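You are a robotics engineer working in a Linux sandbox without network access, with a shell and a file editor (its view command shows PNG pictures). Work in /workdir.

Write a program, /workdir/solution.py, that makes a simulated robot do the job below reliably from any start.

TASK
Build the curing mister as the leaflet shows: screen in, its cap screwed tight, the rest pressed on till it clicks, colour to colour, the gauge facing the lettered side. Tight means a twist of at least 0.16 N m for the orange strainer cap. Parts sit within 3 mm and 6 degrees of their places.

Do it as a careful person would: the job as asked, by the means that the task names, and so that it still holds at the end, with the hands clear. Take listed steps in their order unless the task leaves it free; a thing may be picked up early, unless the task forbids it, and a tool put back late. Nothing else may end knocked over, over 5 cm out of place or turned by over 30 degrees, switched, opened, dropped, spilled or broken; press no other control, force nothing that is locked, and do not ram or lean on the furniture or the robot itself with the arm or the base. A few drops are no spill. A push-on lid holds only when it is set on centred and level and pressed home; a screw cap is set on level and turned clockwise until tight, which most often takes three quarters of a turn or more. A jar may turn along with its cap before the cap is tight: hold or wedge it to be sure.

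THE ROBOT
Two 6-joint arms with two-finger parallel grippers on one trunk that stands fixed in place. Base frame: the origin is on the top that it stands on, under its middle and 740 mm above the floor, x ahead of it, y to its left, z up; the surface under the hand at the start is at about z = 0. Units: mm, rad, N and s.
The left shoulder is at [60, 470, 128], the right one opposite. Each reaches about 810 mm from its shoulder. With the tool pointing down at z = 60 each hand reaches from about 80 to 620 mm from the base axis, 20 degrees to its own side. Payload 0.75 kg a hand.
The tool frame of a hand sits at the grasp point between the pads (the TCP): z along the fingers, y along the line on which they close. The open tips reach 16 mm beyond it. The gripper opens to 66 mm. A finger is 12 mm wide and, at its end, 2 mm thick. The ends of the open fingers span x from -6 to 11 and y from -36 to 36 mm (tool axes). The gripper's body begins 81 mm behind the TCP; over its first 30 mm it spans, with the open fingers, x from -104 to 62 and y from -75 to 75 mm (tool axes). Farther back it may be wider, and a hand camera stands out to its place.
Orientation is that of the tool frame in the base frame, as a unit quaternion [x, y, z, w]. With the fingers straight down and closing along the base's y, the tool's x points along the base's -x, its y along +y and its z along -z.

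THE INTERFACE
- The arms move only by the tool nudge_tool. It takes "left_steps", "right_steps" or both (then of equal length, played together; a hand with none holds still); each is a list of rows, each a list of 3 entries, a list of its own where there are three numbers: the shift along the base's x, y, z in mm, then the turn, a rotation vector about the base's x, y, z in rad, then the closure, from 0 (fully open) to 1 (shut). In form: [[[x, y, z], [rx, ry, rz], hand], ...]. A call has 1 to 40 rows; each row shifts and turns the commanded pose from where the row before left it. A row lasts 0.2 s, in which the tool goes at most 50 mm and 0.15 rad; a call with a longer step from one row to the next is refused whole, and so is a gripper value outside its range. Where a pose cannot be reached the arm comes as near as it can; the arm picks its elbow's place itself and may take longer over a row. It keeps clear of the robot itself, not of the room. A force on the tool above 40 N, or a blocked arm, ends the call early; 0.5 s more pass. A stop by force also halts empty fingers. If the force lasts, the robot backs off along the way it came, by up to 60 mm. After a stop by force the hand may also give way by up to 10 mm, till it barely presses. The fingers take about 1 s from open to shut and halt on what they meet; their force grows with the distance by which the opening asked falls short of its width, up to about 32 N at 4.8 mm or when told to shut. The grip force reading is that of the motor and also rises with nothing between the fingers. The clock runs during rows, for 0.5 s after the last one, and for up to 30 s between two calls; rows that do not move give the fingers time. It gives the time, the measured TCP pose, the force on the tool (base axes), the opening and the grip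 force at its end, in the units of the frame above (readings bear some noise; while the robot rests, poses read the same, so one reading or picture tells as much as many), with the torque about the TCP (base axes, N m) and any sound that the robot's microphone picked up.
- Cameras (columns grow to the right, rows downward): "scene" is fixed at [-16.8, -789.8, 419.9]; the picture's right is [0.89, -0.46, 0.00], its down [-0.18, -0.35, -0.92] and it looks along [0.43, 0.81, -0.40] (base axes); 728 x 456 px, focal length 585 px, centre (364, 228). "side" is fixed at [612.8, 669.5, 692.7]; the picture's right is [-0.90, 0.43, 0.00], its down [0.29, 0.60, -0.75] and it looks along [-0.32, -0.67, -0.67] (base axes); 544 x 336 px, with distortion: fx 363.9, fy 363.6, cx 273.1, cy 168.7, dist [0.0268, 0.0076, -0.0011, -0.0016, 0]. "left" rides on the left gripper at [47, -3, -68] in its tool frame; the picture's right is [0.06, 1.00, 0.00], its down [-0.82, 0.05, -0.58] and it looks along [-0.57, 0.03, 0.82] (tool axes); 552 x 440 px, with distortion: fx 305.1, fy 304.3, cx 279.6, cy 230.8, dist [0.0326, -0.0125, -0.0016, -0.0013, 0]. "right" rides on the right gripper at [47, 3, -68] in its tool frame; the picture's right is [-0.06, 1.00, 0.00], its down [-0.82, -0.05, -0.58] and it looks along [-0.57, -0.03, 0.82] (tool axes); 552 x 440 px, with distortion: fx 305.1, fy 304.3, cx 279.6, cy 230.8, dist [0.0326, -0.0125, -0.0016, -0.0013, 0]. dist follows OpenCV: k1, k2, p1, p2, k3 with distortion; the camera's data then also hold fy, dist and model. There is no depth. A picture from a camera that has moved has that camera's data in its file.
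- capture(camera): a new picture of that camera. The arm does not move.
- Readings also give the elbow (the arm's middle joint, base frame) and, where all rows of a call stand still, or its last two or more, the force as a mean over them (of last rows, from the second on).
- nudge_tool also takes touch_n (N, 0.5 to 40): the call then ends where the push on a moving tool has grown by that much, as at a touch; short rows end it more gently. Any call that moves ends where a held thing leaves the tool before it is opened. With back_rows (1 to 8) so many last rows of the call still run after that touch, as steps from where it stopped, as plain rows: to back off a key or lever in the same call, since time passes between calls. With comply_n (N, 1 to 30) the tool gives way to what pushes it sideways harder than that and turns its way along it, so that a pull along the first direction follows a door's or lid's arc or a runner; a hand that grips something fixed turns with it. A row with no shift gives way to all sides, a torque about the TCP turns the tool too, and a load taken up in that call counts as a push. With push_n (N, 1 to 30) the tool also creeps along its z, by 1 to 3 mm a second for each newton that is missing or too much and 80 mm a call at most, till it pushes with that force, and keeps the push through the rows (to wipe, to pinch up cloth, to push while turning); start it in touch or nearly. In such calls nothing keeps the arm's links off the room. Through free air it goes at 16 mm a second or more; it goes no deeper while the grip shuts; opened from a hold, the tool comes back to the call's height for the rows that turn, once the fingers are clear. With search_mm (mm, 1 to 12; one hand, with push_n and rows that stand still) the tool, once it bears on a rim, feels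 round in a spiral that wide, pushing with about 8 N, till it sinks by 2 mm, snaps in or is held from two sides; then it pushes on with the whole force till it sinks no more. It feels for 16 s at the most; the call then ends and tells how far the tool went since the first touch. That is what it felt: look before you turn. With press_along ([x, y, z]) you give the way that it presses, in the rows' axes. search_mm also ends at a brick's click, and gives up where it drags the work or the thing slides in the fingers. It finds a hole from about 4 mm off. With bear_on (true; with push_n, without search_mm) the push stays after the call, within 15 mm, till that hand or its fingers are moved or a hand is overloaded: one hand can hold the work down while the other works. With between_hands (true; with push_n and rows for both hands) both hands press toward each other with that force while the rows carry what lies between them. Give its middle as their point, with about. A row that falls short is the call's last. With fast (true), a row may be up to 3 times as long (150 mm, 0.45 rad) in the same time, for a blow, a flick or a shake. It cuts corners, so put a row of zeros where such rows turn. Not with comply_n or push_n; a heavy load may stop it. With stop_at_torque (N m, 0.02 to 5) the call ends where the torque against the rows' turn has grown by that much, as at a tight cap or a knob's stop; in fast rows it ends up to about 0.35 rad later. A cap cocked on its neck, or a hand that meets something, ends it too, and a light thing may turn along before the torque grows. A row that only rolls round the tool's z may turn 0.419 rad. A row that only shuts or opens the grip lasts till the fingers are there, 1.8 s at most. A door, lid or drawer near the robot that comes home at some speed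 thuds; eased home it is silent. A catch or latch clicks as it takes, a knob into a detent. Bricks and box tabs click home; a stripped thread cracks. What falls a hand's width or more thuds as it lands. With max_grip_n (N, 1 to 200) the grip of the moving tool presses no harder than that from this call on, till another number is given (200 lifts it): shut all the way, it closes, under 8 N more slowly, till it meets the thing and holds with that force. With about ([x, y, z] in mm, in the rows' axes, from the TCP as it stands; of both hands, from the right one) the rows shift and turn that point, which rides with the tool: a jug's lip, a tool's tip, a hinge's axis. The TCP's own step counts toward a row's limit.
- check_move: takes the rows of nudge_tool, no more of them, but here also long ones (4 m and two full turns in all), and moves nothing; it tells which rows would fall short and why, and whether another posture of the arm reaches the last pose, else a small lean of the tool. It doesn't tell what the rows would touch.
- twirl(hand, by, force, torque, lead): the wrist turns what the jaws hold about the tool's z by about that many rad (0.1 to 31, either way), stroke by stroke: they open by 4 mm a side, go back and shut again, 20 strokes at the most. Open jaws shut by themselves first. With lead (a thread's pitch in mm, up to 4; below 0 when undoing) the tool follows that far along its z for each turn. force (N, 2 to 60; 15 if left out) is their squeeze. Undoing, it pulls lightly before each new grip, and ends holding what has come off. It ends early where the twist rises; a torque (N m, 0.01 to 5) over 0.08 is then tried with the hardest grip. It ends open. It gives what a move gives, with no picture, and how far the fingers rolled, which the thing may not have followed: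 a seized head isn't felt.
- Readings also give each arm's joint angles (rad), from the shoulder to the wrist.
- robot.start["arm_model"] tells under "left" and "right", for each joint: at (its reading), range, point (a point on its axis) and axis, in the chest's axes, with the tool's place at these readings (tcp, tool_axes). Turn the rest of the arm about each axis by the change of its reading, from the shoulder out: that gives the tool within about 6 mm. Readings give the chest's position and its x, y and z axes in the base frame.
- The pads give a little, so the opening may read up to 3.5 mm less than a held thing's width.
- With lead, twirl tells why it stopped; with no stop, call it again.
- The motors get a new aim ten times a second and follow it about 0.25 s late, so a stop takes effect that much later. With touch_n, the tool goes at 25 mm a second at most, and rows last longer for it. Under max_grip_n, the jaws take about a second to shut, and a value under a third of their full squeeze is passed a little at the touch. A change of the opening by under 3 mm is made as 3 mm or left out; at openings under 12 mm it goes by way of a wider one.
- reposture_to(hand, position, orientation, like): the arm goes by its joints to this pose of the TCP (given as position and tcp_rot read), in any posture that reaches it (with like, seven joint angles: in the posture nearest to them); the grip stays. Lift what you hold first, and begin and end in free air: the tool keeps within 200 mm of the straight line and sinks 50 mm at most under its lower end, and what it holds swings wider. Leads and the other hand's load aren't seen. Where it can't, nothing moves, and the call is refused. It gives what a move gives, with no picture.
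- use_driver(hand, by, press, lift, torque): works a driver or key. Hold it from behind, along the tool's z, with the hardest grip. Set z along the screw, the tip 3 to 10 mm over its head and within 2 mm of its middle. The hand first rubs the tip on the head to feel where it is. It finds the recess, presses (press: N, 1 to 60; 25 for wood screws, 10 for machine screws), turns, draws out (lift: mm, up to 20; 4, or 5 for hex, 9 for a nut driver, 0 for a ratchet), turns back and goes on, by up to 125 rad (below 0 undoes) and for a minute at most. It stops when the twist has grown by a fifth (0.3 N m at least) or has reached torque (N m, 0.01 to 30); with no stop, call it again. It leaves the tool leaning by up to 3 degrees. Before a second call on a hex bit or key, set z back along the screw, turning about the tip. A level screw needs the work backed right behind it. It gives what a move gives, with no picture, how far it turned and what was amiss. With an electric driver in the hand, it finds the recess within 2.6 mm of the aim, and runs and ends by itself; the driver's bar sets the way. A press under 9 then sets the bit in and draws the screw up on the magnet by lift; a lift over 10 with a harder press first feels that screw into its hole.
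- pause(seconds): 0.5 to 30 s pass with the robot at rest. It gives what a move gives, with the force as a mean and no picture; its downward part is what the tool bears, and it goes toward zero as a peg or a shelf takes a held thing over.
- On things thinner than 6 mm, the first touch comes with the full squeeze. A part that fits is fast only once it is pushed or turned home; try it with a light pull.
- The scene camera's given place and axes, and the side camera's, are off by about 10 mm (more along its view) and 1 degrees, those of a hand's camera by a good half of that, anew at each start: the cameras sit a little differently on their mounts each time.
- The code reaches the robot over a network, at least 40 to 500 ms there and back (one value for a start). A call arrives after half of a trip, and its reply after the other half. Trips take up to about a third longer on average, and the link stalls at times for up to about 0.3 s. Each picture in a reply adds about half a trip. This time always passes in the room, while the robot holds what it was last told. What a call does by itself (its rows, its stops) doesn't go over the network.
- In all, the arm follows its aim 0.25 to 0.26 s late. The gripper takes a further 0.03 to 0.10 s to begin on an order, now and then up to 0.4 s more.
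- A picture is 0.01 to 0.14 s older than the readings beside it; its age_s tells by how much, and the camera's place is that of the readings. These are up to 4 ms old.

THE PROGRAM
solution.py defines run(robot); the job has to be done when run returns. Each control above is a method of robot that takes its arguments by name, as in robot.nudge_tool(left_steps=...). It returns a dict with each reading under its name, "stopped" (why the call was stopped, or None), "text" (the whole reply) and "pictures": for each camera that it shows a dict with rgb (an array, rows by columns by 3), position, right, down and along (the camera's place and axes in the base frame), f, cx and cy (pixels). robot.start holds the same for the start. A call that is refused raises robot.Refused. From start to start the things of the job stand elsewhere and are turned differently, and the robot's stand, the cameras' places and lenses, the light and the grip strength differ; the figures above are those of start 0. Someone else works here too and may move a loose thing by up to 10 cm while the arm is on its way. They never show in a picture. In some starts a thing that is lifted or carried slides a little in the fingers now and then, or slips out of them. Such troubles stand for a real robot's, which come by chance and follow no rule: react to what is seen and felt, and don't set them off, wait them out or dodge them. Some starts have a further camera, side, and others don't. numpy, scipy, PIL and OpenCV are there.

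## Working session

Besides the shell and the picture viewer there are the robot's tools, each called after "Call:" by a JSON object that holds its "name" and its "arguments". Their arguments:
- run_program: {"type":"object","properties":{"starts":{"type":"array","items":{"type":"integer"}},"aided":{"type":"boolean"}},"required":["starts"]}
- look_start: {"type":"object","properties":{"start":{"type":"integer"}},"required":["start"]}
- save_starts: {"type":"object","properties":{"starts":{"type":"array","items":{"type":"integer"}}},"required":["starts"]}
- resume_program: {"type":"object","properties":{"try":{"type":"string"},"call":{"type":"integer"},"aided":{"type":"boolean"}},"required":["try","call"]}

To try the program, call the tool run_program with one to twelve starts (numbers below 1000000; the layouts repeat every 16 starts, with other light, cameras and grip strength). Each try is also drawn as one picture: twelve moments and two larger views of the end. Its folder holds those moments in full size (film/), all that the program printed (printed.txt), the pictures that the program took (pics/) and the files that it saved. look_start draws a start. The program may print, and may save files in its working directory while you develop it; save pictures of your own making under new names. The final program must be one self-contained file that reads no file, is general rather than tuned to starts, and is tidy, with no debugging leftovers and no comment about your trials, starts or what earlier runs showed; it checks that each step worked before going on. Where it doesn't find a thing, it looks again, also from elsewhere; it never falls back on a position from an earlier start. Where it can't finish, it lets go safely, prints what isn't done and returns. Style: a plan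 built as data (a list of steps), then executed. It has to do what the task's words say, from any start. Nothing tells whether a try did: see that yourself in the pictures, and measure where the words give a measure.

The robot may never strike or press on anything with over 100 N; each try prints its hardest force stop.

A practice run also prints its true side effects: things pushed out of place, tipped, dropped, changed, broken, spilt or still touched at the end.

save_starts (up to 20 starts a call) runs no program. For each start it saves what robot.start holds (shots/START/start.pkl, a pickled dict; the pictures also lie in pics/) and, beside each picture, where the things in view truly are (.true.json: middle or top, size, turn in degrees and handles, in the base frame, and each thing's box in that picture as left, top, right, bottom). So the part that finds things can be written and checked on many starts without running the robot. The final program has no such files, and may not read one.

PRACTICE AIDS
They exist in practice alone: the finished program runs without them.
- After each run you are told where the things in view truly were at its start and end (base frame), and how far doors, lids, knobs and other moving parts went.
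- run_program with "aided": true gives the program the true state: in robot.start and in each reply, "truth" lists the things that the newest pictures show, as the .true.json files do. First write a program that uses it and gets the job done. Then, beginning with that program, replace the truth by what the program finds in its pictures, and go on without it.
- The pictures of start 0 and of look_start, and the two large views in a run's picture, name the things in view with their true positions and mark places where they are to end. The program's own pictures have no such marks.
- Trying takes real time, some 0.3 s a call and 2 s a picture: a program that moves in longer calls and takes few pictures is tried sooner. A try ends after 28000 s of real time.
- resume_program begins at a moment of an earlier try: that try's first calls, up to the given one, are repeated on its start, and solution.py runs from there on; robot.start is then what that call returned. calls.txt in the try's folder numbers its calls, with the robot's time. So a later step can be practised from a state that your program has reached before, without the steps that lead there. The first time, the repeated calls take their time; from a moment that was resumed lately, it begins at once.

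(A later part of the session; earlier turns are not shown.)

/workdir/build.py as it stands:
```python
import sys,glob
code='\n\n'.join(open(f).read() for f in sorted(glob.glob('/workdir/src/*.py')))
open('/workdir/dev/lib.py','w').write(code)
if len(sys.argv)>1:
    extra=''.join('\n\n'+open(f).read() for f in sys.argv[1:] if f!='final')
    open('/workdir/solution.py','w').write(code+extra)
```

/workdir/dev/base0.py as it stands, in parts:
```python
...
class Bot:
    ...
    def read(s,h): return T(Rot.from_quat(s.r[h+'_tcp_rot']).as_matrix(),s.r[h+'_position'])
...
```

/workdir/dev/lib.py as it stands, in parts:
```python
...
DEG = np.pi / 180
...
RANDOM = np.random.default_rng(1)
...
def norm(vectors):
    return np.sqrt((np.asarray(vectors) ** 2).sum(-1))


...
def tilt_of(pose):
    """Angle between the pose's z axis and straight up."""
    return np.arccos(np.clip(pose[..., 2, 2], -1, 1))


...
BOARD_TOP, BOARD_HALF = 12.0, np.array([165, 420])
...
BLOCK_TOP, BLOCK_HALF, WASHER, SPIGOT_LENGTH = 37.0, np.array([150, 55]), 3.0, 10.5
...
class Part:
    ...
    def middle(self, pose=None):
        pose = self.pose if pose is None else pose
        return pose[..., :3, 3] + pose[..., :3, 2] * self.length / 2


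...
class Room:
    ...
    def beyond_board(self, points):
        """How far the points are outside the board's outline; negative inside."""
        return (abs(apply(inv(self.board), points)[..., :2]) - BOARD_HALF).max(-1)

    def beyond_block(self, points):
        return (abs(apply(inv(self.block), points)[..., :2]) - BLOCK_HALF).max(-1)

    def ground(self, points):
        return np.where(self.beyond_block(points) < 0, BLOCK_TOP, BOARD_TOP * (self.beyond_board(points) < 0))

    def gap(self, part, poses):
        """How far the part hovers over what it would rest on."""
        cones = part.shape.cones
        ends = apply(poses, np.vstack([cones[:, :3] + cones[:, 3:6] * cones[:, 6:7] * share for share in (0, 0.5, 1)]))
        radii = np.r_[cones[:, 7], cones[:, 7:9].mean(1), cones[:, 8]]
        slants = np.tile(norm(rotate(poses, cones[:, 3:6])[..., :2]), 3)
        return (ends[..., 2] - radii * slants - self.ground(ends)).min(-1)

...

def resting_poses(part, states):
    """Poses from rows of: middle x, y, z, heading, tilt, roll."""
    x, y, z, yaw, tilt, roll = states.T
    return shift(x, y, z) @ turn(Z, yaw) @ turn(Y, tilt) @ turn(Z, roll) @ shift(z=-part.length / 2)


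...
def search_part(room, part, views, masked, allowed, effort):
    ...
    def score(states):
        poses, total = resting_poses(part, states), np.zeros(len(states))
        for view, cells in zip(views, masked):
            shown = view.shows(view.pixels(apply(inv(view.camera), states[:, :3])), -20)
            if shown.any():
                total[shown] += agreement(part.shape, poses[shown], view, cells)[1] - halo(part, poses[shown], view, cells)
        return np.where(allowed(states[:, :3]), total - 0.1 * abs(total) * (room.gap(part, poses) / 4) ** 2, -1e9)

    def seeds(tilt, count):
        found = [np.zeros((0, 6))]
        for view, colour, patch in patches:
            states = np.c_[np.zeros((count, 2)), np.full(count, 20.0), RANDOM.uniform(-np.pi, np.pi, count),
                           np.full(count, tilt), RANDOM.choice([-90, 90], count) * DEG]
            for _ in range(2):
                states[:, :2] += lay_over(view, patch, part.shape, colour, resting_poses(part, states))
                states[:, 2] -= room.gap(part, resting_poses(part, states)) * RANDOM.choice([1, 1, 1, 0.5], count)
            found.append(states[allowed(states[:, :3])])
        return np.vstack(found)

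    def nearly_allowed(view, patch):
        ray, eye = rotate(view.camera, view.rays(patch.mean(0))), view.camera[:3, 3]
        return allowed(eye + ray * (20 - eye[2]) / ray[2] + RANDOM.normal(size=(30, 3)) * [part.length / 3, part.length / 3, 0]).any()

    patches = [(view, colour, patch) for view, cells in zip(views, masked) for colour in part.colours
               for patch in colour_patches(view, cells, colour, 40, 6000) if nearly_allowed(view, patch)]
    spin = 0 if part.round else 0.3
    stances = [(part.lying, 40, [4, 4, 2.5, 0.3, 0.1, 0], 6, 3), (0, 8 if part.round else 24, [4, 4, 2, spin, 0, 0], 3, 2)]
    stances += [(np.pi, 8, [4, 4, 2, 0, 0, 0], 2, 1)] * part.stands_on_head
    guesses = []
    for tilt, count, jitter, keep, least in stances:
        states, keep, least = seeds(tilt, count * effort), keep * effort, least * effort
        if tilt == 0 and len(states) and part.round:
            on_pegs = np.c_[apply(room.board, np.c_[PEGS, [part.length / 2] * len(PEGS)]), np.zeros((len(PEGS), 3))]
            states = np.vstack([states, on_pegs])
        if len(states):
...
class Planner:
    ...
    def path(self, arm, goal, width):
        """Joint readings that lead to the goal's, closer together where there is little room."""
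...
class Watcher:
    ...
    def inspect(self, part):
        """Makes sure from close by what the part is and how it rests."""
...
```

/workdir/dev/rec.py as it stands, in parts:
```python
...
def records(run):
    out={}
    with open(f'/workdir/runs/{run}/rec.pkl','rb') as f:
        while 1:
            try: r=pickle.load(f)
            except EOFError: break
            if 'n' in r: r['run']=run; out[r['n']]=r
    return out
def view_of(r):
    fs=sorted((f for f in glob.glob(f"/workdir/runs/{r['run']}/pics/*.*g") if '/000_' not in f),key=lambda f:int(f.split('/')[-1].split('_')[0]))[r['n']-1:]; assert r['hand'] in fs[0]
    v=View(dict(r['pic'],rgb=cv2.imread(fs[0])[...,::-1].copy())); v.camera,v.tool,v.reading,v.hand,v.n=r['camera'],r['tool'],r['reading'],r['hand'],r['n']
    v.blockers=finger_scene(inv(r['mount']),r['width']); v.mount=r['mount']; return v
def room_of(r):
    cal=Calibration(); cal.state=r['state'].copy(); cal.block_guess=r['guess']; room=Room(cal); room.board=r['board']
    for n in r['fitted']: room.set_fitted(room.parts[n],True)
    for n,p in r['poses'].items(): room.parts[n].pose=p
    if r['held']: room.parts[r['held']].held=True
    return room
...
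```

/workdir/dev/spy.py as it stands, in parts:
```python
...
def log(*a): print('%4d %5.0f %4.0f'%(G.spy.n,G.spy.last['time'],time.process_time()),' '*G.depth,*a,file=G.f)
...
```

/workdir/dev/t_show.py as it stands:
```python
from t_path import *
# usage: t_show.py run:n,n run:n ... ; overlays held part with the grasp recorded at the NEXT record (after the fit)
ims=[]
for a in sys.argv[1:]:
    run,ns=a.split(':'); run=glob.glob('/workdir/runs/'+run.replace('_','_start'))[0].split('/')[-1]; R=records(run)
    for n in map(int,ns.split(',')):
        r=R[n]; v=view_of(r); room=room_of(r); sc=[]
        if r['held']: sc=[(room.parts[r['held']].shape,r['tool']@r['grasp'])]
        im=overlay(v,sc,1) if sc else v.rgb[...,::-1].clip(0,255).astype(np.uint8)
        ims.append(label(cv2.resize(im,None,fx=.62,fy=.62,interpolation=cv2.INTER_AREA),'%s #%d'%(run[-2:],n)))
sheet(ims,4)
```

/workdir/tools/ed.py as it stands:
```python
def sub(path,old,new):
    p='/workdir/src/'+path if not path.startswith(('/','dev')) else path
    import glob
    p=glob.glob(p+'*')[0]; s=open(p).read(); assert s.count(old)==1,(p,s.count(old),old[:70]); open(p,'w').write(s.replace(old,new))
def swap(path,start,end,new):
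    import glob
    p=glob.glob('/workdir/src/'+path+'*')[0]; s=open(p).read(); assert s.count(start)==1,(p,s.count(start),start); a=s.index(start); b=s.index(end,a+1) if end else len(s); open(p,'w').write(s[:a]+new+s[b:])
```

```bash
cd /workdir; cat dev/spy.py; cat src/25_parts.py
```

```text
import sys,pickle,time,os,traceback,functools
np.set_printoptions(linewidth=220,suppress=True,precision=2)
NAMES={'strainer screen':'screen','orange strainer cap':'strainer cap','pressure gauge':'gauge','blue hose tail':'hose tail','black drain cap':'drain cap'}
def tname(n): return NAMES.get(n,n.replace(' tap',''))
class G: depth=0; spy=None; b=None; f=open('log.txt','w',buffering=1); rec=open('rec.pkl','wb'); npic=0
def log(*a): print('%4d %5.0f %4.0f'%(G.spy.n,G.spy.last['time'],time.process_time()),' '*G.depth,*a,file=G.f)
def D6(d): return np.r_[d[:3],d[3:]/DEG]
class Spy:
    def __init__(s,robot): s.r=robot; s.start=robot.start; s.Refused=robot.Refused; s.last=robot.start; s.truth={}; s.n=0; s.note(robot.start); G.spy=s
    def note(s,r):
        for t in r.get('truth') or []: s.truth[tname(t['name'])]=t
    def __getattr__(s,n):
        def f(**k):
            try: r=getattr(s.r,n)(**k)
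            except s.Refused as e: log('REFUSED',n,e); raise
            s.n+=1; s.note(r)
            if n=='capture': s.pic=r['pictures'][k['camera']]; s.fresh=[tname(t['name']) for t in r.get('truth') or []]
            else:
                s.last=r
                if 'out of reach' in r['text']: log('!! short',[l for l in r['text'].split('\n') if 'out of reach' in l])
                if r['stopped'] or r.get('heard'): log('!! stopped',r['stopped'],'heard',r.get('heard'))
            return r
        return f
def wrap_(owner,name,after=None,before=None,indent=True):
    old=owner[name] if isinstance(owner,dict) else getattr(owner,name)
    @functools.wraps(old)
    def new(*a,**k):
        if before: log(name,before(*a,**k))
        G.depth+=indent
        try: r=old(*a,**k)
        except Setback as e:
            if not getattr(e,'told',0): e.told=1; log('SETBACK in',name,e)
            raise
        except Exception as e:
            if not getattr(e,'told',0): e.told=1; log('VALUEERROR',traceback.format_exc())
            raise
        finally: G.depth-=indent
        if after:
            m=after(r,*a,**k)
            if m is not None: log(name+'>',m)
        return r
    if isinstance(owner,dict): owner[name]=new
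    else: setattr(owner,name,new)
def terr(p,pose):
    t=G.spy.truth.get(p.name)
    if t is None or pose is None: return ''
    return 'err %s tilt %.0f/%.0f'%((p.middle(pose)-t['centre']).round(1),tilt_of(pose)/DEG,t['tilt'])
def lean_of(g): return round(np.arctan2(-g[2,0],-g[2,2])/DEG) if abs(g[1,1])>.5 else round(np.arctan2(norm(g[:2,2]),-g[2,2])/DEG*np.sign(-g[2,0]))
def true_seat(p):
    t=G.spy.truth.get(p.name); b=G.spy.truth.get('mister block')
    if t is None or b is None: return ''
    B=shift(*b['centre'][:2],BLOCK_TOP)@turn(Z,b['yaw']*DEG)
    return 'TRUE off %s tilt %s yaw %.0f blk %s %s'%((t['centre']-p.middle(B@shift(*p.seat))).round(),t['tilt'],wrap((t['yaw']-b['yaw'])*DEG)/DEG,b['centre'][:2],b['yaw'])
def status(a):
    r=a.reply; return 'F %s T %s w %.1f'%(r[a.hand+'_contact_force'],r[a.hand+'_torque'],a.width)
def on_look(v,a):
    G.npic+=1; v.n=G.npic; b=G.b; R=b.room
    pickle.dump(dict(n=G.npic,call=G.spy.n,hand=a.hand,pic={k:x for k,x in G.spy.pic.items() if k!='rgb'},camera=v.camera,tool=v.tool,reading=v.reading,mount=a.mount,width=a.width,held=a.held and a.held.name,grasp=a.grasp,block=R.block,board=R.board,
      fitted=[p.name for p in R.parts.values() if p.fitted],poses={p.name:p.pose for p in R.loose()},truth={n:G.spy.truth[n] for n in G.spy.fresh},state=R.calibration.state.copy(),guess=R.calibration.block_guess),G.rec); G.rec.flush()
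def instrument():
    B=Builder; g=globals()
    wrap_(Arm,'look',on_look,indent=False)
    for n in ('press_on','drop_in','screw_on','inspect','search_near'): wrap_(B,n,before=lambda s,p,*a:p.name,after=(lambda r,s,p,*a:'DONE '+p.name) if n in('press_on','drop_in','screw_on') else None)
    for n in ('get_ready','recover','put_aside','lower_onto','find_block'): wrap_(B,n,before=lambda *a,**k:'')
    wrap_(B,'survey',before=lambda s:'',after=lambda r,s:'board %s missing %s'%(s.room.board[:2,3],[p.name for p in s.room.parts.values() if p.pose is None and not p.fitted]))
    wrap_(g,'fit_mount',after=lambda r,v,w,m:None if r is not None else 'FAILED')
    wrap_(g,'locate',after=lambda r,room,parts,views,*a:'#%d '%views[-1].n+'; '.join('%s %.2f %s'%(p.name,m,terr(p,P)) for p,(m,P) in r.items()))
    wrap_(B,'take_in',after=lambda r,s,a,v,f:'#%d %s sup %.2f n %d moved %s'%(v.n,r,f.support,f.count,D6(between(s.room.block,f.pose))[[0,1,2,5]].round(1)))
    wrap_(Planner,'route',after=lambda l,s,p,*a:'NO ROUTE' if l is None else '%s lean %d r %.0f cost %.1f spot %s'%(l.arm.hand,lean_of(l.grip),l.radius,l.cost,None if l.spot is None else (l.spot[:3,3].round(),l.spot[:3,2].round(1))))
    wrap_(B,'pick',before=lambda s,p,l:p.name)
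    wrap_(B,'set_down',before=lambda s,a,sp,**k:sp[:3,3])
    wrap_(B,'let_go',before=lambda s,a,p,r:status(a))
    wrap_(B,'make_room',before=lambda s,p:p.name); wrap_(B,'press_on_ledge',before=lambda s,a,p,h:'%s %.1f'%(p.name,h)); wrap_(Planner,'in_the_way',after=lambda r,s,p:[o.name for o in r]); wrap_(g,'right_way_round',after=lambda r,p,P,v:'#%d %.2f'%(v[-1].n,r) if p.bore else None); wrap_(Calibration,'loosen_all',before=lambda s:''); wrap_(B,'finish',before=lambda s:'')
    old=g['judge']
    def judge(room,part,guess,views,masked,reaches=(8,5,3,2)):
        m,P=old(room,part,guess,views,masked,reaches)
        if len(reaches)>4: log('judge #%d %.2f moved %s %s'%(views[0].n,m,D6(between(guess,P)).round(1),terr(part,P)))
        return m,P
    g['judge']=judge
    wrap_(g,'find_in_hand',after=lambda f,p,gr,v,o:'#%d sup %.2f n %d change %s y %.1f w %.1f %s'%(v.n,f.support,f.count,D6(between(gr,inv(v.tool)@f.pose)).round(1),(inv(v.tool)@f.pose)[1,3],G.b.active.width,terr(p,f.pose)))
    wrap_(Arm,'settle',after=lambda r,a,t,p,*x,**k:'%s %s'%(r,(apply(a.tool,apply(inv(t),p))-p).round(1)))
    wrap_(Arm,'wiggle_to',after=lambda r,a,*x:'over %s entry %.1f %s'%(G.b.over_seat(a).round(1),a.held.entry,status(a)))
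    old_f=Arm.follow
    def follow(a,path,free=True,**k):
        q0,a0,w0,ls=a.joints,a.aim.copy(),a.lag.ways.copy(),a.lag.state.copy()
        r=old_f(a,path,free,**k)
        pickle.dump(dict(move=a.hand,call=G.spy.n,q0=q0,a0=a0,w0=w0,lag=ls,goal=np.array(path[-1]),steps=len(path),aim=a.aim,q=a.joints,ways=a.lag.ways,free=free,ok=r,by=sys._getframe(1).f_code.co_name,F=a.reply[a.hand+'_contact_force']),G.rec)
        if getattr(G,'pressing',0): log('push over',G.b.over_seat(a).round(1) if a.held else (a.tool[:3,3]-G.t0[:3,3]).round(1),'tilt',D6(between(G.t0,a.tool))[3:].round(1),status(a))
        return r
    Arm.follow=follow
    def bp(s,a): G.pressing=1; G.t0=a.tool; return 'lean %.0f q2 %.2f'%(180-tilt_of(a.tool)/DEG,a.joints[2])
    def ap(r,s,a): G.pressing=0; return r
    wrap_(B,'press_home',before=bp,after=ap)
    wrap_(B,'slides_in',after=lambda r,s,a:'%s %s'%(r,s.over_seat(a))); wrap_(B,'still_on',after=lambda r,s,p,*a:r or None)
    wrap_(B,'sits_right',after=lambda r,s,a,p,*x:'%s %s %s'%(r,terr(p,s.room.seat(p)),true_seat(p)))
    wrap_(B,'fit_on_seat',after=lambda r,s,a,p,v,*x:'#%d %s'%(v.n,None if r is None else D6(r).round(1)))
    wrap_(B,'turn_cap',after=lambda r,s,a,p,*x:'%s w %.1f'%((r*100).round(),a.width))
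    wrap_(B,'grip_cap',after=lambda r,s,a,p,*x:'h %.1f w %.1f %s'%(r,a.width,true_seat(p)))
    wrap_(Planner,'stroke',after=lambda r,s,p:'%s %d deg lean %d'%(r[0].hand,5*len(r[1]),lean_of(r[1][0])))
    init=B.__init__
    def ini(s,r): G.b=s; init(s,r)
    B.__init__=ini
real_run=run
def run(robot):
    spy=Spy(robot); instrument(); log(os.getcwd())
    if 'choose' in globals(): choose(spy)
    try: real_run(spy)
    except Exception: log(traceback.format_exc()); raise
    log('END')
def layout(spy):
    t=spy.truth['mister block']['centre']
    L=[(371,174),(356,97),(371,68),(323,78),(376,28),(375,56),(323,22),(342,100),(335,80),(401,55),(432,14),(324,3),(437,69),(360,7),(350,85),(324,-35)]
    return int(norm(np.array(L)-t[:2]).argmin())
def only(*words):
    PLAN[:]=[st for st in ([s for s in stage if any(w in s.part for w in words)] for stage in PLAN) if st]
# ---------------------------------------------------------------- the board, the block and the parts

BOARD_TOP, BOARD_HALF = 12.0, np.array([165, 420])
PEGS = [(62, y) for y in (-365, -295, -225, 235, 320)]
BLOCK_TOP, BLOCK_HALF, WASHER, SPIGOT_LENGTH = 37.0, np.array([150, 55]), 3.0, 10.5
WELL, WELL_TOP = (-116, 24), 22.0
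SPIGOTS = {"gauge": (-46, 30, 4.9, "steel"), "drain cap": (-119, -36, 3.9, "black"), "hose tail": (-51, -31, 4.9, "blue"),
           "red riser": (14, 30, 4.9, "red"), "yellow riser": (67, 30, 4.9, "yellow"), "green riser": (120, 30, 4.9, "green"),
           "red knob": (14, -31, 3.9, "red"), "yellow knob": (67, -31, 3.9, "yellow"), "green knob": (120, -31, 3.9, "green")}


def slab(half, profile):
    return [(sx * (half[0] - inset), sy * (half[1] - inset), z) for sx in (-1, 1) for sy in (-1, 1) for inset, z in profile]


def block_shape(fitted=()):
    """The block and the parts on it. The origin is the middle of the top face; the lettered side faces -y."""
    cones = [cone("brass", 0, WELL_TOP, 16.4, at=WELL + (0,))]
    hulls = [("block", slab(BLOCK_HALF, ((2, 0), (0, -2), (0, -23.5), (1.5, -25))))]
    for x, y, radius, colour in SPIGOTS.values():
        cones.append(cone("brass", WASHER, WASHER + SPIGOT_LENGTH, radius, at=(x, y, 0)))
        if colour == "steel":
            hulls.append((colour, [(x + 12.4 * np.cos(a), y + 12.4 * np.sin(a), z)
                                   for a in np.arange(6) * 60 * DEG for z in (0, WASHER)]))
        else:
            cones.append(cone(colour, 0, WASHER, 12.45, at=(x, y, 0)))
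    for part in fitted:
        cones += list(part.shape.cones + np.r_[part.seat, np.zeros(7)])
    return Shape(cones, hulls, edge_step=2.2, face_step=7.0)


BOARD = Shape([cone("wood", 0, 12, 4.5, at=peg + (0,)) for peg in PEGS],
              [("wood", slab(BOARD_HALF, ((1, 0), (0, -1), (0, -BOARD_TOP))))], edge_step=4.0, face_step=18.0)


@dataclass(frozen=True)
class Hold:
    """Where the pads go: at a height and half a width apart, along y turned by spin about z and then by slant about x.

    A makeshift hold only serves to get a part out of a tight place.
    """
    height: float
    radius: float
    spin: float = 0.0
    slant: float = 0.0
    makeshift: bool = False


@dataclass(eq=False)
class Part:
    """seat: where its origin belongs on the block; entry: how far above that it first meets its spigot or well.

    ledge: the height at which shut fingers can bear on it; lying: its tilt when it lies; bore: its socket's radius.
    """
    name: str
    shape: Shape
    colours: tuple
    length: float
    holds: list
    seat: tuple
    ledge: float = 0.0
    entry: float = SPIGOT_LENGTH
    lying: float = 90 * DEG
    bore: float = 0.0
    round: bool = True
    reversible: bool = False
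    stands_on_head: bool = False
    confirmed: bool = False
    pose: np.ndarray = None
    held: bool = False
    fitted: bool = False

    def middle(self, pose=None):
        pose = self.pose if pose is None else pose
        return pose[..., :3, 3] + pose[..., :3, 2] * self.length / 2


def make_parts():
    """All the parts by name, those that are hardest to mistake first."""
    def on_spigot(name, height=0.0):
        return SPIGOTS[name][:2] + (WASHER + height,)

    def makeshift(*rows):
        return [Hold(*row, makeshift=True) for row in rows]

    def by_its_ends(length):
        return makeshift((length / 2, length / 2, 0, 90))

    risers, knobs, nozzles = [], [], []
    for colour, length in (("red", 78), ("yellow", 103), ("green", 128)):
        riser = [cone(colour, 0, 17.4, 10.45), cone(colour, 17.4, 18.2, 10.45, 9.6), cone("white", 18.2, length - 14, 6.95),
                 cone("white", length - 14, length - 9.8, 8.8), cone("brass", length - 9.8, length - 0.5, 3.9)]
        knob = [cone(colour, 0, 13.4, 8.9), cone(colour, 13.4, 15.3, 8.9, 14.2), cone(colour, 15.3, 25.9, 14.2),
                cone(colour, 25.9, 26.9, 14.2, 13.2)]
        nozzle = [cone(colour, 0, 19.2, 9.5), cone(colour, 19.2, 23, 9.5, 5), cone("brass", 23, 28, 4.45, 3.6)]
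        risers.append(Part(colour + " riser", Shape(riser, face_step=5.0), (colour,), length,
                           [Hold(13, 10.5)] + makeshift((34, 7), (length - 26, 7)), on_spigot(colour + " riser"), 18, lying=91.3 * DEG))
        knobs.append(Part(colour + " knob", Shape(knob), (colour,), 27, [Hold(20.5, 14.2)] + by_its_ends(27),
                          on_spigot(colour + " knob"), 27, lying=93 * DEG, stands_on_head=True))
        nozzles.append(Part(colour + " nozzle", Shape(nozzle, face_step=3.5), (colour,), 28, [Hold(11, 9.5)] + by_its_ends(28),
                            on_spigot(colour + " riser", length - 10), 20, entry=10))
    dial = dict(at=(0, 0, 40), axis=(0, 1, 0))
    gauge = [cone("steel", 0, 17.3, 10.45), cone("steel", 17.3, 21, 4.2), cone("black", -8.8, 9.7, 19.85, **dial),
             cone("white", -9.9, -8.8, 17.5, **dial)]
    gauge_holds = [Hold(40, 20, 90), Hold(40, 20, -90), Hold(40, 9.3), Hold(40, 9.3, 180)] + makeshift(
        *[(height, radius, spin, slant) for spin in (-90, 90)
          for height, radius, slant in ((9, 10.5, 0), (40, 20, -45), (40, 20, -23), (40, 20, 23), (40, 20, 45))])
    tail = [cone("blue", 0, 17.5, 10.45), cone("blue", 17.5, 25, 8.5, 6.4)] + [cone("blue", z, z + 7, 7.6, 6.4) for z in (25, 32, 39)]
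    screen = [cone("white", 0, 3.9, 11.3), cone("mesh", 3.9, 38.1, 10.85), cone("white", 38.1, 42, 11.3)]
    others = [Part("strainer cap", Shape([cone("orange", 0, 38.9, 20.7), cone("orange", 38.9, 41.5, 20.7, 17.7)], face_step=6.0),
                   ("orange",), 42, [Hold(30, 20.7)] + makeshift((19, 20.7), (9, 20.7)), WELL + (8,), entry=WELL_TOP - 8, bore=17),
              Part("gauge", Shape(gauge, face_step=5.0), ("black", "steel"), 60, gauge_holds,
                   on_spigot("gauge"), 60, lying=92 * DEG, round=False),
              Part("hose tail", Shape(tail), ("blue",), 46, [Hold(13.5, 10.5)] + makeshift((33, 7.5)) + by_its_ends(46),
                   on_spigot("hose tail"), 17.5, lying=96 * DEG),
              Part("screen", Shape(screen), ("white", "mesh"), 42, [Hold(33, 11)] + makeshift((21, 11)) + by_its_ends(42),
                   WELL + (0,), entry=WELL_TOP, reversible=True),
              Part("drain cap", Shape([cone("black", 0, 18.5, 9.47), cone("black", 18.5, 19.9, 9.47, 8.4)], face_step=3.0),
                   ("black",), 20, [Hold(12, 9.45)] + by_its_ends(20), on_spigot("drain cap"), 20, bore=4.3)]
    return {part.name: part for part in risers + knobs + nozzles + others}
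```

```bash
cd /workdir; head -20 runs/023_start57/log.txt | cut -c1-200; head -12 runs/023_start57/calls.txt | cut -c1-250; cat dev/moves.py; cd dev; python3 moves.py 023_start57 0 12
```

```text
   0     0    1  /workdir/runs/023_start57
   0     0    1  get_ready 
   1     1    1   !! stopped stopped in row 3 (left hand): the force on the tool passed its limit at 40 N (the readings are from after the stop); the commanded pose is now the measured one heard None
   4     6    1   !! stopped stopped in row 3 (left hand): the force on the tool passed its limit at 40 N (the readings are from after the stop); the commanded pose is now the measured one heard None
  14    15    2  survey 
  14    15    2   find_block 
  17    19    2    take_in> #5 True sup 0.91 n 741 moved [12.6  3.3 -5.5 -0.6]
  20    24    2    take_in> #6 True sup 0.97 n 851 moved [ 1.6 -0.9  2.2  1. ]
  23    33    3    take_in> #7 True sup 0.92 n 772 moved [ 0.  -1.3  0.4  0.1]
  26    35    3    take_in> #8 True sup 0.93 n 802 moved [ 0.1 -0.3 -0.2  0.2]
  44    66    3   find_block 
  49    78    4    take_in> #15 True sup 0.91 n 851 moved [ 8.9 -0.5 -3.  -1.5]
  52    82    4    take_in> #16 True sup 0.96 n 865 moved [-1.6  0.6  2.1  0.3]
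  55    88    4    take_in> #17 True sup 0.90 n 857 moved [-1.  -0.1  1.1  0. ]
  58    95    4    take_in> #18 True sup 0.95 n 801 moved [ 0.2  0.3  0.1 -0.1]
  76   120   14    right_way_round> #24 -0.05
  76   120   14    right_way_round> #24 0.33
  76   120   15   locate> #24 green riser 0.82 err [-2.5  1.   0.6] tilt 0/0; hose tail 0.98 err [-5.8  1.  -0.8] tilt 94/97; red riser 0.83 err [-2.1  1.5  0.2] tilt 94/95; green nozzle 0.92 err [-2.
  76   120   15   locate> #24 
  76   120   15  survey> board [349.59  51.24] missing []
1 1.2 s nudge_tool
2 3.3 s nudge_tool
3 4.2 s reposture_to
4 5.5 s nudge_tool
5 7.0 s nudge_tool
6 7.1 s capture
7 8.7 s nudge_tool
8 8.9 s capture
9 10.2 s reposture_to
10 11.3 s nudge_tool
11 12.8 s nudge_tool
12 13.0 s capture
import sys; sys.path.insert(0,'/workdir/dev')
from t_path import *
np.set_printoptions(linewidth=220,suppress=True,precision=2)
run,a,b=sys.argv[1],int(sys.argv[2]),int(sys.argv[3])
for r in allrec(run):
    if 'move' in r and a<=r['call']<=b:
        s=SIDES[r['move']]
        print(r['call'],r['move'][0],r['by'][:8],r['ok'],'goal',r['goal'],'q-goal deg',((r['q']-r['goal'])/DEG).round(1),'tcp',forward(s,r['q'])[:3,3].round(),'F',np.round(r['F']))
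1 l get_read False goal [ 0.14 -0.46  1.81 -0.    1.79  0.14] q-goal deg [ 46.5  62.2 -70.   -0.    7.7  46.2] tcp [352.  59. 243.] F [-18.  25. -14.]
2 r get_read True goal [ 0.14 -0.46  1.81 -0.    1.79  0.14] q-goal deg [-0.8 -0.1 -1.1  0.4  0.4 -0.5] tcp [ 271. -442.  296.] F [11.  3.  7.]
4 l get_read False goal [ 0.14 -0.46  1.81 -0.    1.79  0.14] q-goal deg [ 45.8  60.1 -66.9   0.1   6.6  45.2] tcp [354.  67. 246.] F [-19.  26. -16.]
10 r get_read True goal [ 0.14 -0.46  1.81 -0.    1.79  0.14] q-goal deg [-0.1  0.3  0.3  0.1 -0.1 -0.4] tcp [ 270. -440.  287.] F [-7. -0. -7.]
```

```bash
cd /workdir; grep -n "#13[3-9]\|NO ROUTE" runs/023_start58/log.txt | head -12 | cut -c1-200; grep -n "#12[3-9]" runs/023_start56/log.txt | head -12 | cut -c1-200;  grep -n "#11[6-9]\|#12[0-6]" runs/023_start61/log.txt | head -22 | cut -c1-200
```

```text
414: 747  1405   56    find_in_hand> #133 sup 0.86 n 139 change [ 0.1  0.  -0.1  0.   0.3 -0. ] y -0.1 w 19.8 err [-2.8  3.1  0.5] tilt 0/0
415: 747  1405   56    take_in> #133 True sup 0.89 n 394 moved [-0.1  0.   0.1 -0. ]
424: 760  1426   56     take_in> #134 True sup 0.90 n 518 moved [-0.   0.1  0.3  0. ]
425: 760  1426   56    fit_on_seat> #134 [ 0.   0.1  0.3 -0.2  0.4 -0. ]
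430: 767  1441   56     right_way_round> #136 0.12
431: 767  1441   56    locate> #136 drain cap 0.45 err [-6.8  0.4 -7.7] tilt 0/0
432: 767  1441   57   route> NO ROUTE
438: 769  1444   57   route> NO ROUTE
444: 771  1446   57   route> NO ROUTE
450: 773  1449   57   route> NO ROUTE
456: 775  1452   58   route> NO ROUTE
462: 777  1454   58   route> NO ROUTE
416: 730  1234   55     take_in> #123 True sup 0.93 n 855 moved [-0.  -0.   0.1  0. ]
417: 730  1234   55    fit_on_seat> #123 [ 0.6 -0.3 -0.5 -0.8 -0.8 -0. ]
422: 739  1251   55    locate> #125 
424: 745  1261   56    locate> #127 
425: 745  1261   56    locate> #127 
428: 748  1266   57     take_in> #128 True sup 0.91 n 1462 moved [ 1.   0.8 -0.3  0. ]
429: 751  1272   57     take_in> #129 True sup 0.93 n 1231 moved [ 0.3  0.1 -0.3  0.1]
365: 675  1195   46    locate> #117 yellow knob 0.82 err [2.9 3.5 0.9] tilt 71/70
367: 681  1204   47    locate> #119 yellow knob 0.58 err [ 9.9 -7.6  4.7] tilt 110/70
370: 685  1209   47    judge #120 0.77 moved [ 0.8  0.  -2.2  6.3  3.9  2.2] err [10.1 -7.4  4.2] tilt 103/70
373: 691  1217   47    find_in_hand> #121 sup 0.65 n 140 change [-1.8 -0.5 -0.5  0.3 -3.1  0.3] y -0.5 w 27.0 err [ 9.5 -7.4  4.2] tilt 107/70
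375: 694  1226   48    find_in_hand> #122 sup 0.65 n 119 change [-0.6 -0.3 -0.1  0.8 -2.1  1. ] y -0.8 w 27.0 err [  0.    4.8 -14.4] tilt 2/176
376: 694  1226   48    take_in> #122 True sup 0.91 n 483 moved [-0.4 -0.3 -0.1  0. ]
377: 696  1228   48    find_in_hand> #123 sup 0.67 n 113 change [ 0.2 -0.1  0.1  0.3  0.4  0.3] y -1.0 w 27.0 err [  0.9   4.4 -14.7] tilt 1/178
378: 696  1228   48    take_in> #123 True sup 0.93 n 466 moved [-0.1 -0.1 -0.   0. ]
382: 701  1238   48    find_in_hand> #124 sup 0.71 n 139 change [-0.2 -0.1 -0.2  0.1 -0.6  0.2] y -1.1 w 27.0 err [  0.5   4.6 -13.9] tilt 2/177
383: 701  1238   48    take_in> #124 True sup 0.97 n 319 moved [-0.  -0.  -0.1 -0. ]
391: 714  1255   49     take_in> #125 True sup 0.93 n 542 moved [-0.  0.  0.  0.]
392: 714  1255   49    fit_on_seat> #125 None
393: 718  1263   49     take_in> #126 True sup 0.91 n 1174 moved [ 0.3  0.1 -0.1 -0. ]
394: 718  1263   49    fit_on_seat> #126 None
```

```bash
cd /workdir; cat dev/t_ins.py; cd dev; python3 t_show.py 023_61:116,117,118,119 023_56:124,125,126,127 023_58:135,136; sed -n 355,372p ../runs/023_start61/log.txt | cut -c1-150; python3 moves.py 023_start57 12 18
```

```text
import sys; sys.path.insert(0,'/workdir/dev')
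from rec import *
def allrec(run):
    with open(f'/workdir/runs/{run}/rec.pkl','rb') as f:
        while 1:
            try: yield pickle.load(f)
            except EOFError: break
rows=[]
for run in sorted(r.split('/')[-1] for a in sys.argv[1:] for r in glob.glob('/workdir/runs/'+a+'*')):
    last=None; prev=None
    for r in allrec(run):
        if 'n' in r: last=r; prev=None; continue
        if r['by'] in('wiggle_to','press_home') and last['held']:
            room=room_of(last); p=room.parts[last['held']]
            def rel(q):
                T=inv(room.seat(p))@room.calibration.tool_at(r['move'],q); o=(T@last['grasp'])[:3,3]
                y=unit(T[:3,1]*[1,1,0]); x=np.cross(y,[0,0,-1.]); return np.array([o@x,o@y,o[2]-p.entry]),np.degrees(np.arctan2(T[:3,2]@x,-T[2,2]))
            if r['by']=='wiggle_to' and prev!='wiggle_to': rows.append(dict(run=run[-2:],part=p.name,hand=r['move'],start=rel(r['q0'])[0],lean=rel(r['q0'])[1],end=rel(r['q'])[0],n=last['n'],q=r['q0']))
            elif r['by']=='wiggle_to': rows[-1]['end2']=rel(r['q'])[0]
            elif prev=='wiggle_to': rows[-1]['in']=rel(r['q'])[0]
            prev=r['by']
rows=[r for r in rows if r['part'] not in('screen','strainer cap')]
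if __name__=='__main__':
  for r in sorted(rows,key=lambda r:(r['part'].split()[-1],r['lean'])):
    if 'in' in r: print(r['run'],'%-13s'%r['part'],r['hand'][0],'%4.0f'%r['lean'],r['start'].round(1),r['end'].round(1),r['in'].round(1))
 657  1168   45    push over [-1.3 -3.5 -0.1] tilt [-0.5  0.1  0.2] F [7.4, 10.2, 21.8] T [0.23, -0.71, -0.03] w 27.3
 657  1168   45   let_go F [7.4, 10.2, 21.8] T [0.23, -0.71, -0.03] w 27.3
 662  1174   46     take_in> #113 True sup 0.88 n 426 moved [-0.  -0.2 -0.2 -0. ]
 662  1174   46    fit_on_seat> #113 [ 0.   0.2 -0.5  0.9 -0.1  0. ]
 662  1174   46   sits_right> True err [ 1.5  5.2 -0.6] tilt 0/0 TRUE off [ 0. -1.  0.] tilt 0 yaw -108 blk [354.0, -3.0] -25.0
 662  1174   46  press_on> DONE green knob
 662  1174   46  press_on yellow knob
 662  1174   46   inspect yellow knob
 669  1186   46    locate> #115 
 669  1186   46   search_near yellow knob
 675  1195   46    locate> #117 yellow knob 0.82 err [2.9 3.5 0.9] tilt 71/70
 675  1195   46   inspect yellow knob
 681  1204   47    locate> #119 yellow knob 0.58 err [ 9.9 -7.6  4.7] tilt 110/70
 681  1204   47   route> right lean -54 r 14 cost 3.1 spot None
 681  1204   47   pick yellow knob
 685  1209   47    judge #120 0.77 moved [ 0.8  0.  -2.2  6.3  3.9  2.2] err [10.1 -7.4  4.2] tilt 103/70
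 686  1211   47    settle> True [-0.4  1.2 -0.4]
 688  1214   47    settle> True [ 0.5 -0.9  0.8]
16 l travel True goal [0.69 0.17 1.4  0.49 1.44 0.8 ] q-goal deg [-0.   0.1  0.2 -0.4 -0.   0.2] tcp [337. 123. 238.] F [ 17. -14.   8.]
```

View /workdir/view/m.png

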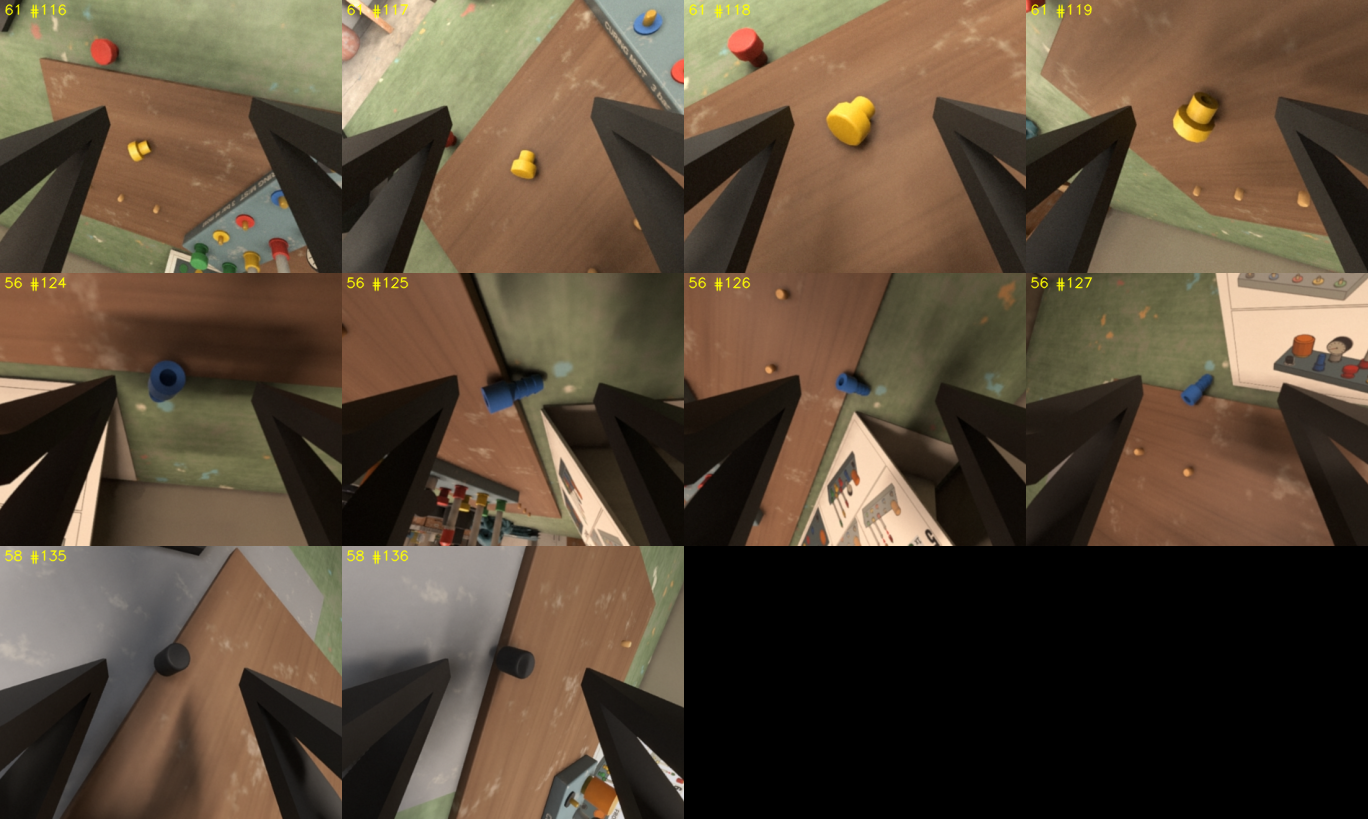

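```bash
cd /workdir; cat > dev/t_inspect.py <<'EOF'
import sys,re; sys.path.insert(0,'/workdir/dev')
from t_path import *
import lib
def cases(prefixes):
    for run in sorted(r.split('/')[-1] for a in prefixes for r in glob.glob('/workdir/runs/'+a+'*')):
        L=open(f'/workdir/runs/{run}/log.txt').read().split('\n'); R=None
        for i,l in enumerate(L):
            m=re.search(r'\d\s+inspect (.*)',l)
            if not m: continue
            for k in L[i+1:i+6]:
                m2=re.search(r'locate> #(\d+)',k)
                if m2:
                    R=R or records(run); yield run,m.group(1).strip(),int(m2.group(1)),R; break
class W(Watcher):
    def __init__(s,room,views): s.room,s.views,s.rejected,s.last_seen=room,list(views),[],{}
    def nearest_arm(s,c): return None
    def look_at(s,*a,**k): return s.views.pop(0)
def one(run,name,n,R):
    room=room_of(R[n]); p=room.parts[name]
    if p.pose is None: return None
    t=R[n]['truth'].get(name) or R[n-1]['truth'].get(name); before=p.pose
    near=t is not None and norm(p.middle()-t['centre'])<55
    merits={}
    old=lib.locate
    def loc(*a,**k): r=old(*a,**k); merits.update({q.name:m for q,(m,_) in r.items()}); return r
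    lib.locate=loc
    w=W(room,[view_of(R[n-1]),view_of(R[n])]); t0=time.time(); w.inspect(p); lib.locate=old
    if p.pose is None: return dict(run=run,n=n,name=name,near=near,found=False,m=merits.get(name,0),t=time.time()-t0)
    return dict(run=run,n=n,name=name,near=near,found=True,m=merits[name],err=(p.middle()-t['centre']) if t else np.full(3,99.),tilt=(tilt_of(p.pose)/DEG,t['tilt'] if t else -1),t=time.time()-t0)
if __name__=='__main__':
    out=[r for c in cases(sys.argv[1:]) if (r:=one(*c))]
    for r in out:
        dt=r['found'] and min(abs(r['tilt'][0]-r['tilt'][1]),abs(180-r['tilt'][0]-r['tilt'][1]) if r['name']=='screen' else 99)
        if (r['near'] and not r['found']) or (r['found'] and (dt>7 or abs(r['err'][2])>5 or norm(r['err'])>14 or r['m']<.6)): print(r['run'],r['n'],r['name'],'near',r['near'],'m %.2f'%r['m'],r.get('err'),np.round(r.get('tilt',0)))
    print(len(out),'cases; mean merit %.3f; time %.2f'%(np.mean([r['m'] for r in out if r['found']]),np.mean([r['t'] for r in out])))
EOF
python3 build.py; cd dev; (python3 t_inspect.py 023 > /tmp/a0.txt &  python3 t_inspect.py 022 > /tmp/b0.txt; wait); cat /tmp/a0.txt /tmp/b0.txt
```

```text
023_start56 125 hose tail near True m 0.43 None 0
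023_start58 136 drain cap near True m 0.41 None 0
023_start59 29 screen near True m 0.55 [-4.19 -0.1   0.94] [85. 90.]
023_start63 69 red riser near True m 0.56 [ 6.51 10.7   1.57] [94. 95.]
184 cases; mean merit 0.880; time 0.20
022_start50 55 green riser near True m 0.00 None 0
022_start52 26 screen near True m 0.00 None 0
122 cases; mean merit 0.899; time 0.21
```

```bash
cd /workdir; cat > /tmp/e1.py <<'EOF'
exec(open('/workdir/tools/ed.py').read())
sub('38','''    def ground(self, points):
        return np.where(self.beyond_block(points) < 0, BLOCK_TOP, BOARD_TOP * (self.beyond_board(points) < 0))

    def gap(self, part, poses):
        """How far the part hovers over what it would rest on."""''','''    def ground(self, points, margin=0.0):
        return np.where(self.beyond_block(points) < 0, BLOCK_TOP, BOARD_TOP * (self.beyond_board(points) < margin))

    def gap(self, part, poses, margin=0.0):
        """How far the part hovers over what it would rest on, with the board taken as larger by the margin."""''')
sub('38','self.ground(ends)).min(-1)','self.ground(ends, margin)).min(-1)')
sub('40','''        return np.where(allowed(states[:, :3]), total - 0.1 * abs(total) * (room.gap(part, poses) / 4) ** 2, -1e9)''',
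'''        gaps = np.clip(0, room.gap(part, poses, EDGE_DOUBT), room.gap(part, poses, -EDGE_DOUBT))
        return np.where(allowed(states[:, :3]), total - 0.1 * abs(total) * (gaps / 4) ** 2, -1e9)''')
sub('40','''        found = [np.zeros((0, 6))]
''','''        found, slope = [np.zeros((0, 6))], np.arctan(BOARD_TOP / part.length) * (tilt == part.lying)
''')
sub('40','''                           np.full(count, tilt), RANDOM.choice([-90, 90], count) * DEG]
''','''                           tilt + slope * RANDOM.choice([-1, 0, 0, 0, 1], count), RANDOM.choice([-90, 90], count) * DEG]
            margins = RANDOM.choice([-1, 1], (count, 1)) * EDGE_DOUBT
''')
sub('40','room.gap(part, resting_poses(part, states)) * RANDOM','room.gap(part, resting_poses(part, states), margins) * RANDOM')
sub('40','''def resting_poses(part, states):''','''EDGE_DOUBT = 7.0  # This near to the board's edge, a part may rest on either level.


def resting_poses(part, states):''')
sub('40','stances = [(part.lying, 40,','stances = [(part.lying, 60,')
EOF
python3 /tmp/e1.py; python3 build.py; cd dev; (python3 t_inspect.py 023 > /tmp/a1.txt &  python3 t_inspect.py 022 > /tmp/b1.txt; wait); cat /tmp/a1.txt /tmp/b1.txt
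```

```text
023_start56 125 hose tail near True m 0.00 None 0
023_start58 136 drain cap near True m 0.00 None 0
023_start59 26 screen near True m 0.59 [-4.05 -0.76 -0.37] [87. 90.]
184 cases; mean merit 0.880; time 0.21
022_start50 130 yellow nozzle near True m 0.53 [-2.37 -1.48  0.62] [124.  90.]
022_start51 147 red nozzle near True m 0.72 [-6.38 -0.05  1.1 ] [105.  90.]
022_start52 26 screen near True m 0.00 None 0
122 cases; mean merit 0.893; time 0.22
```

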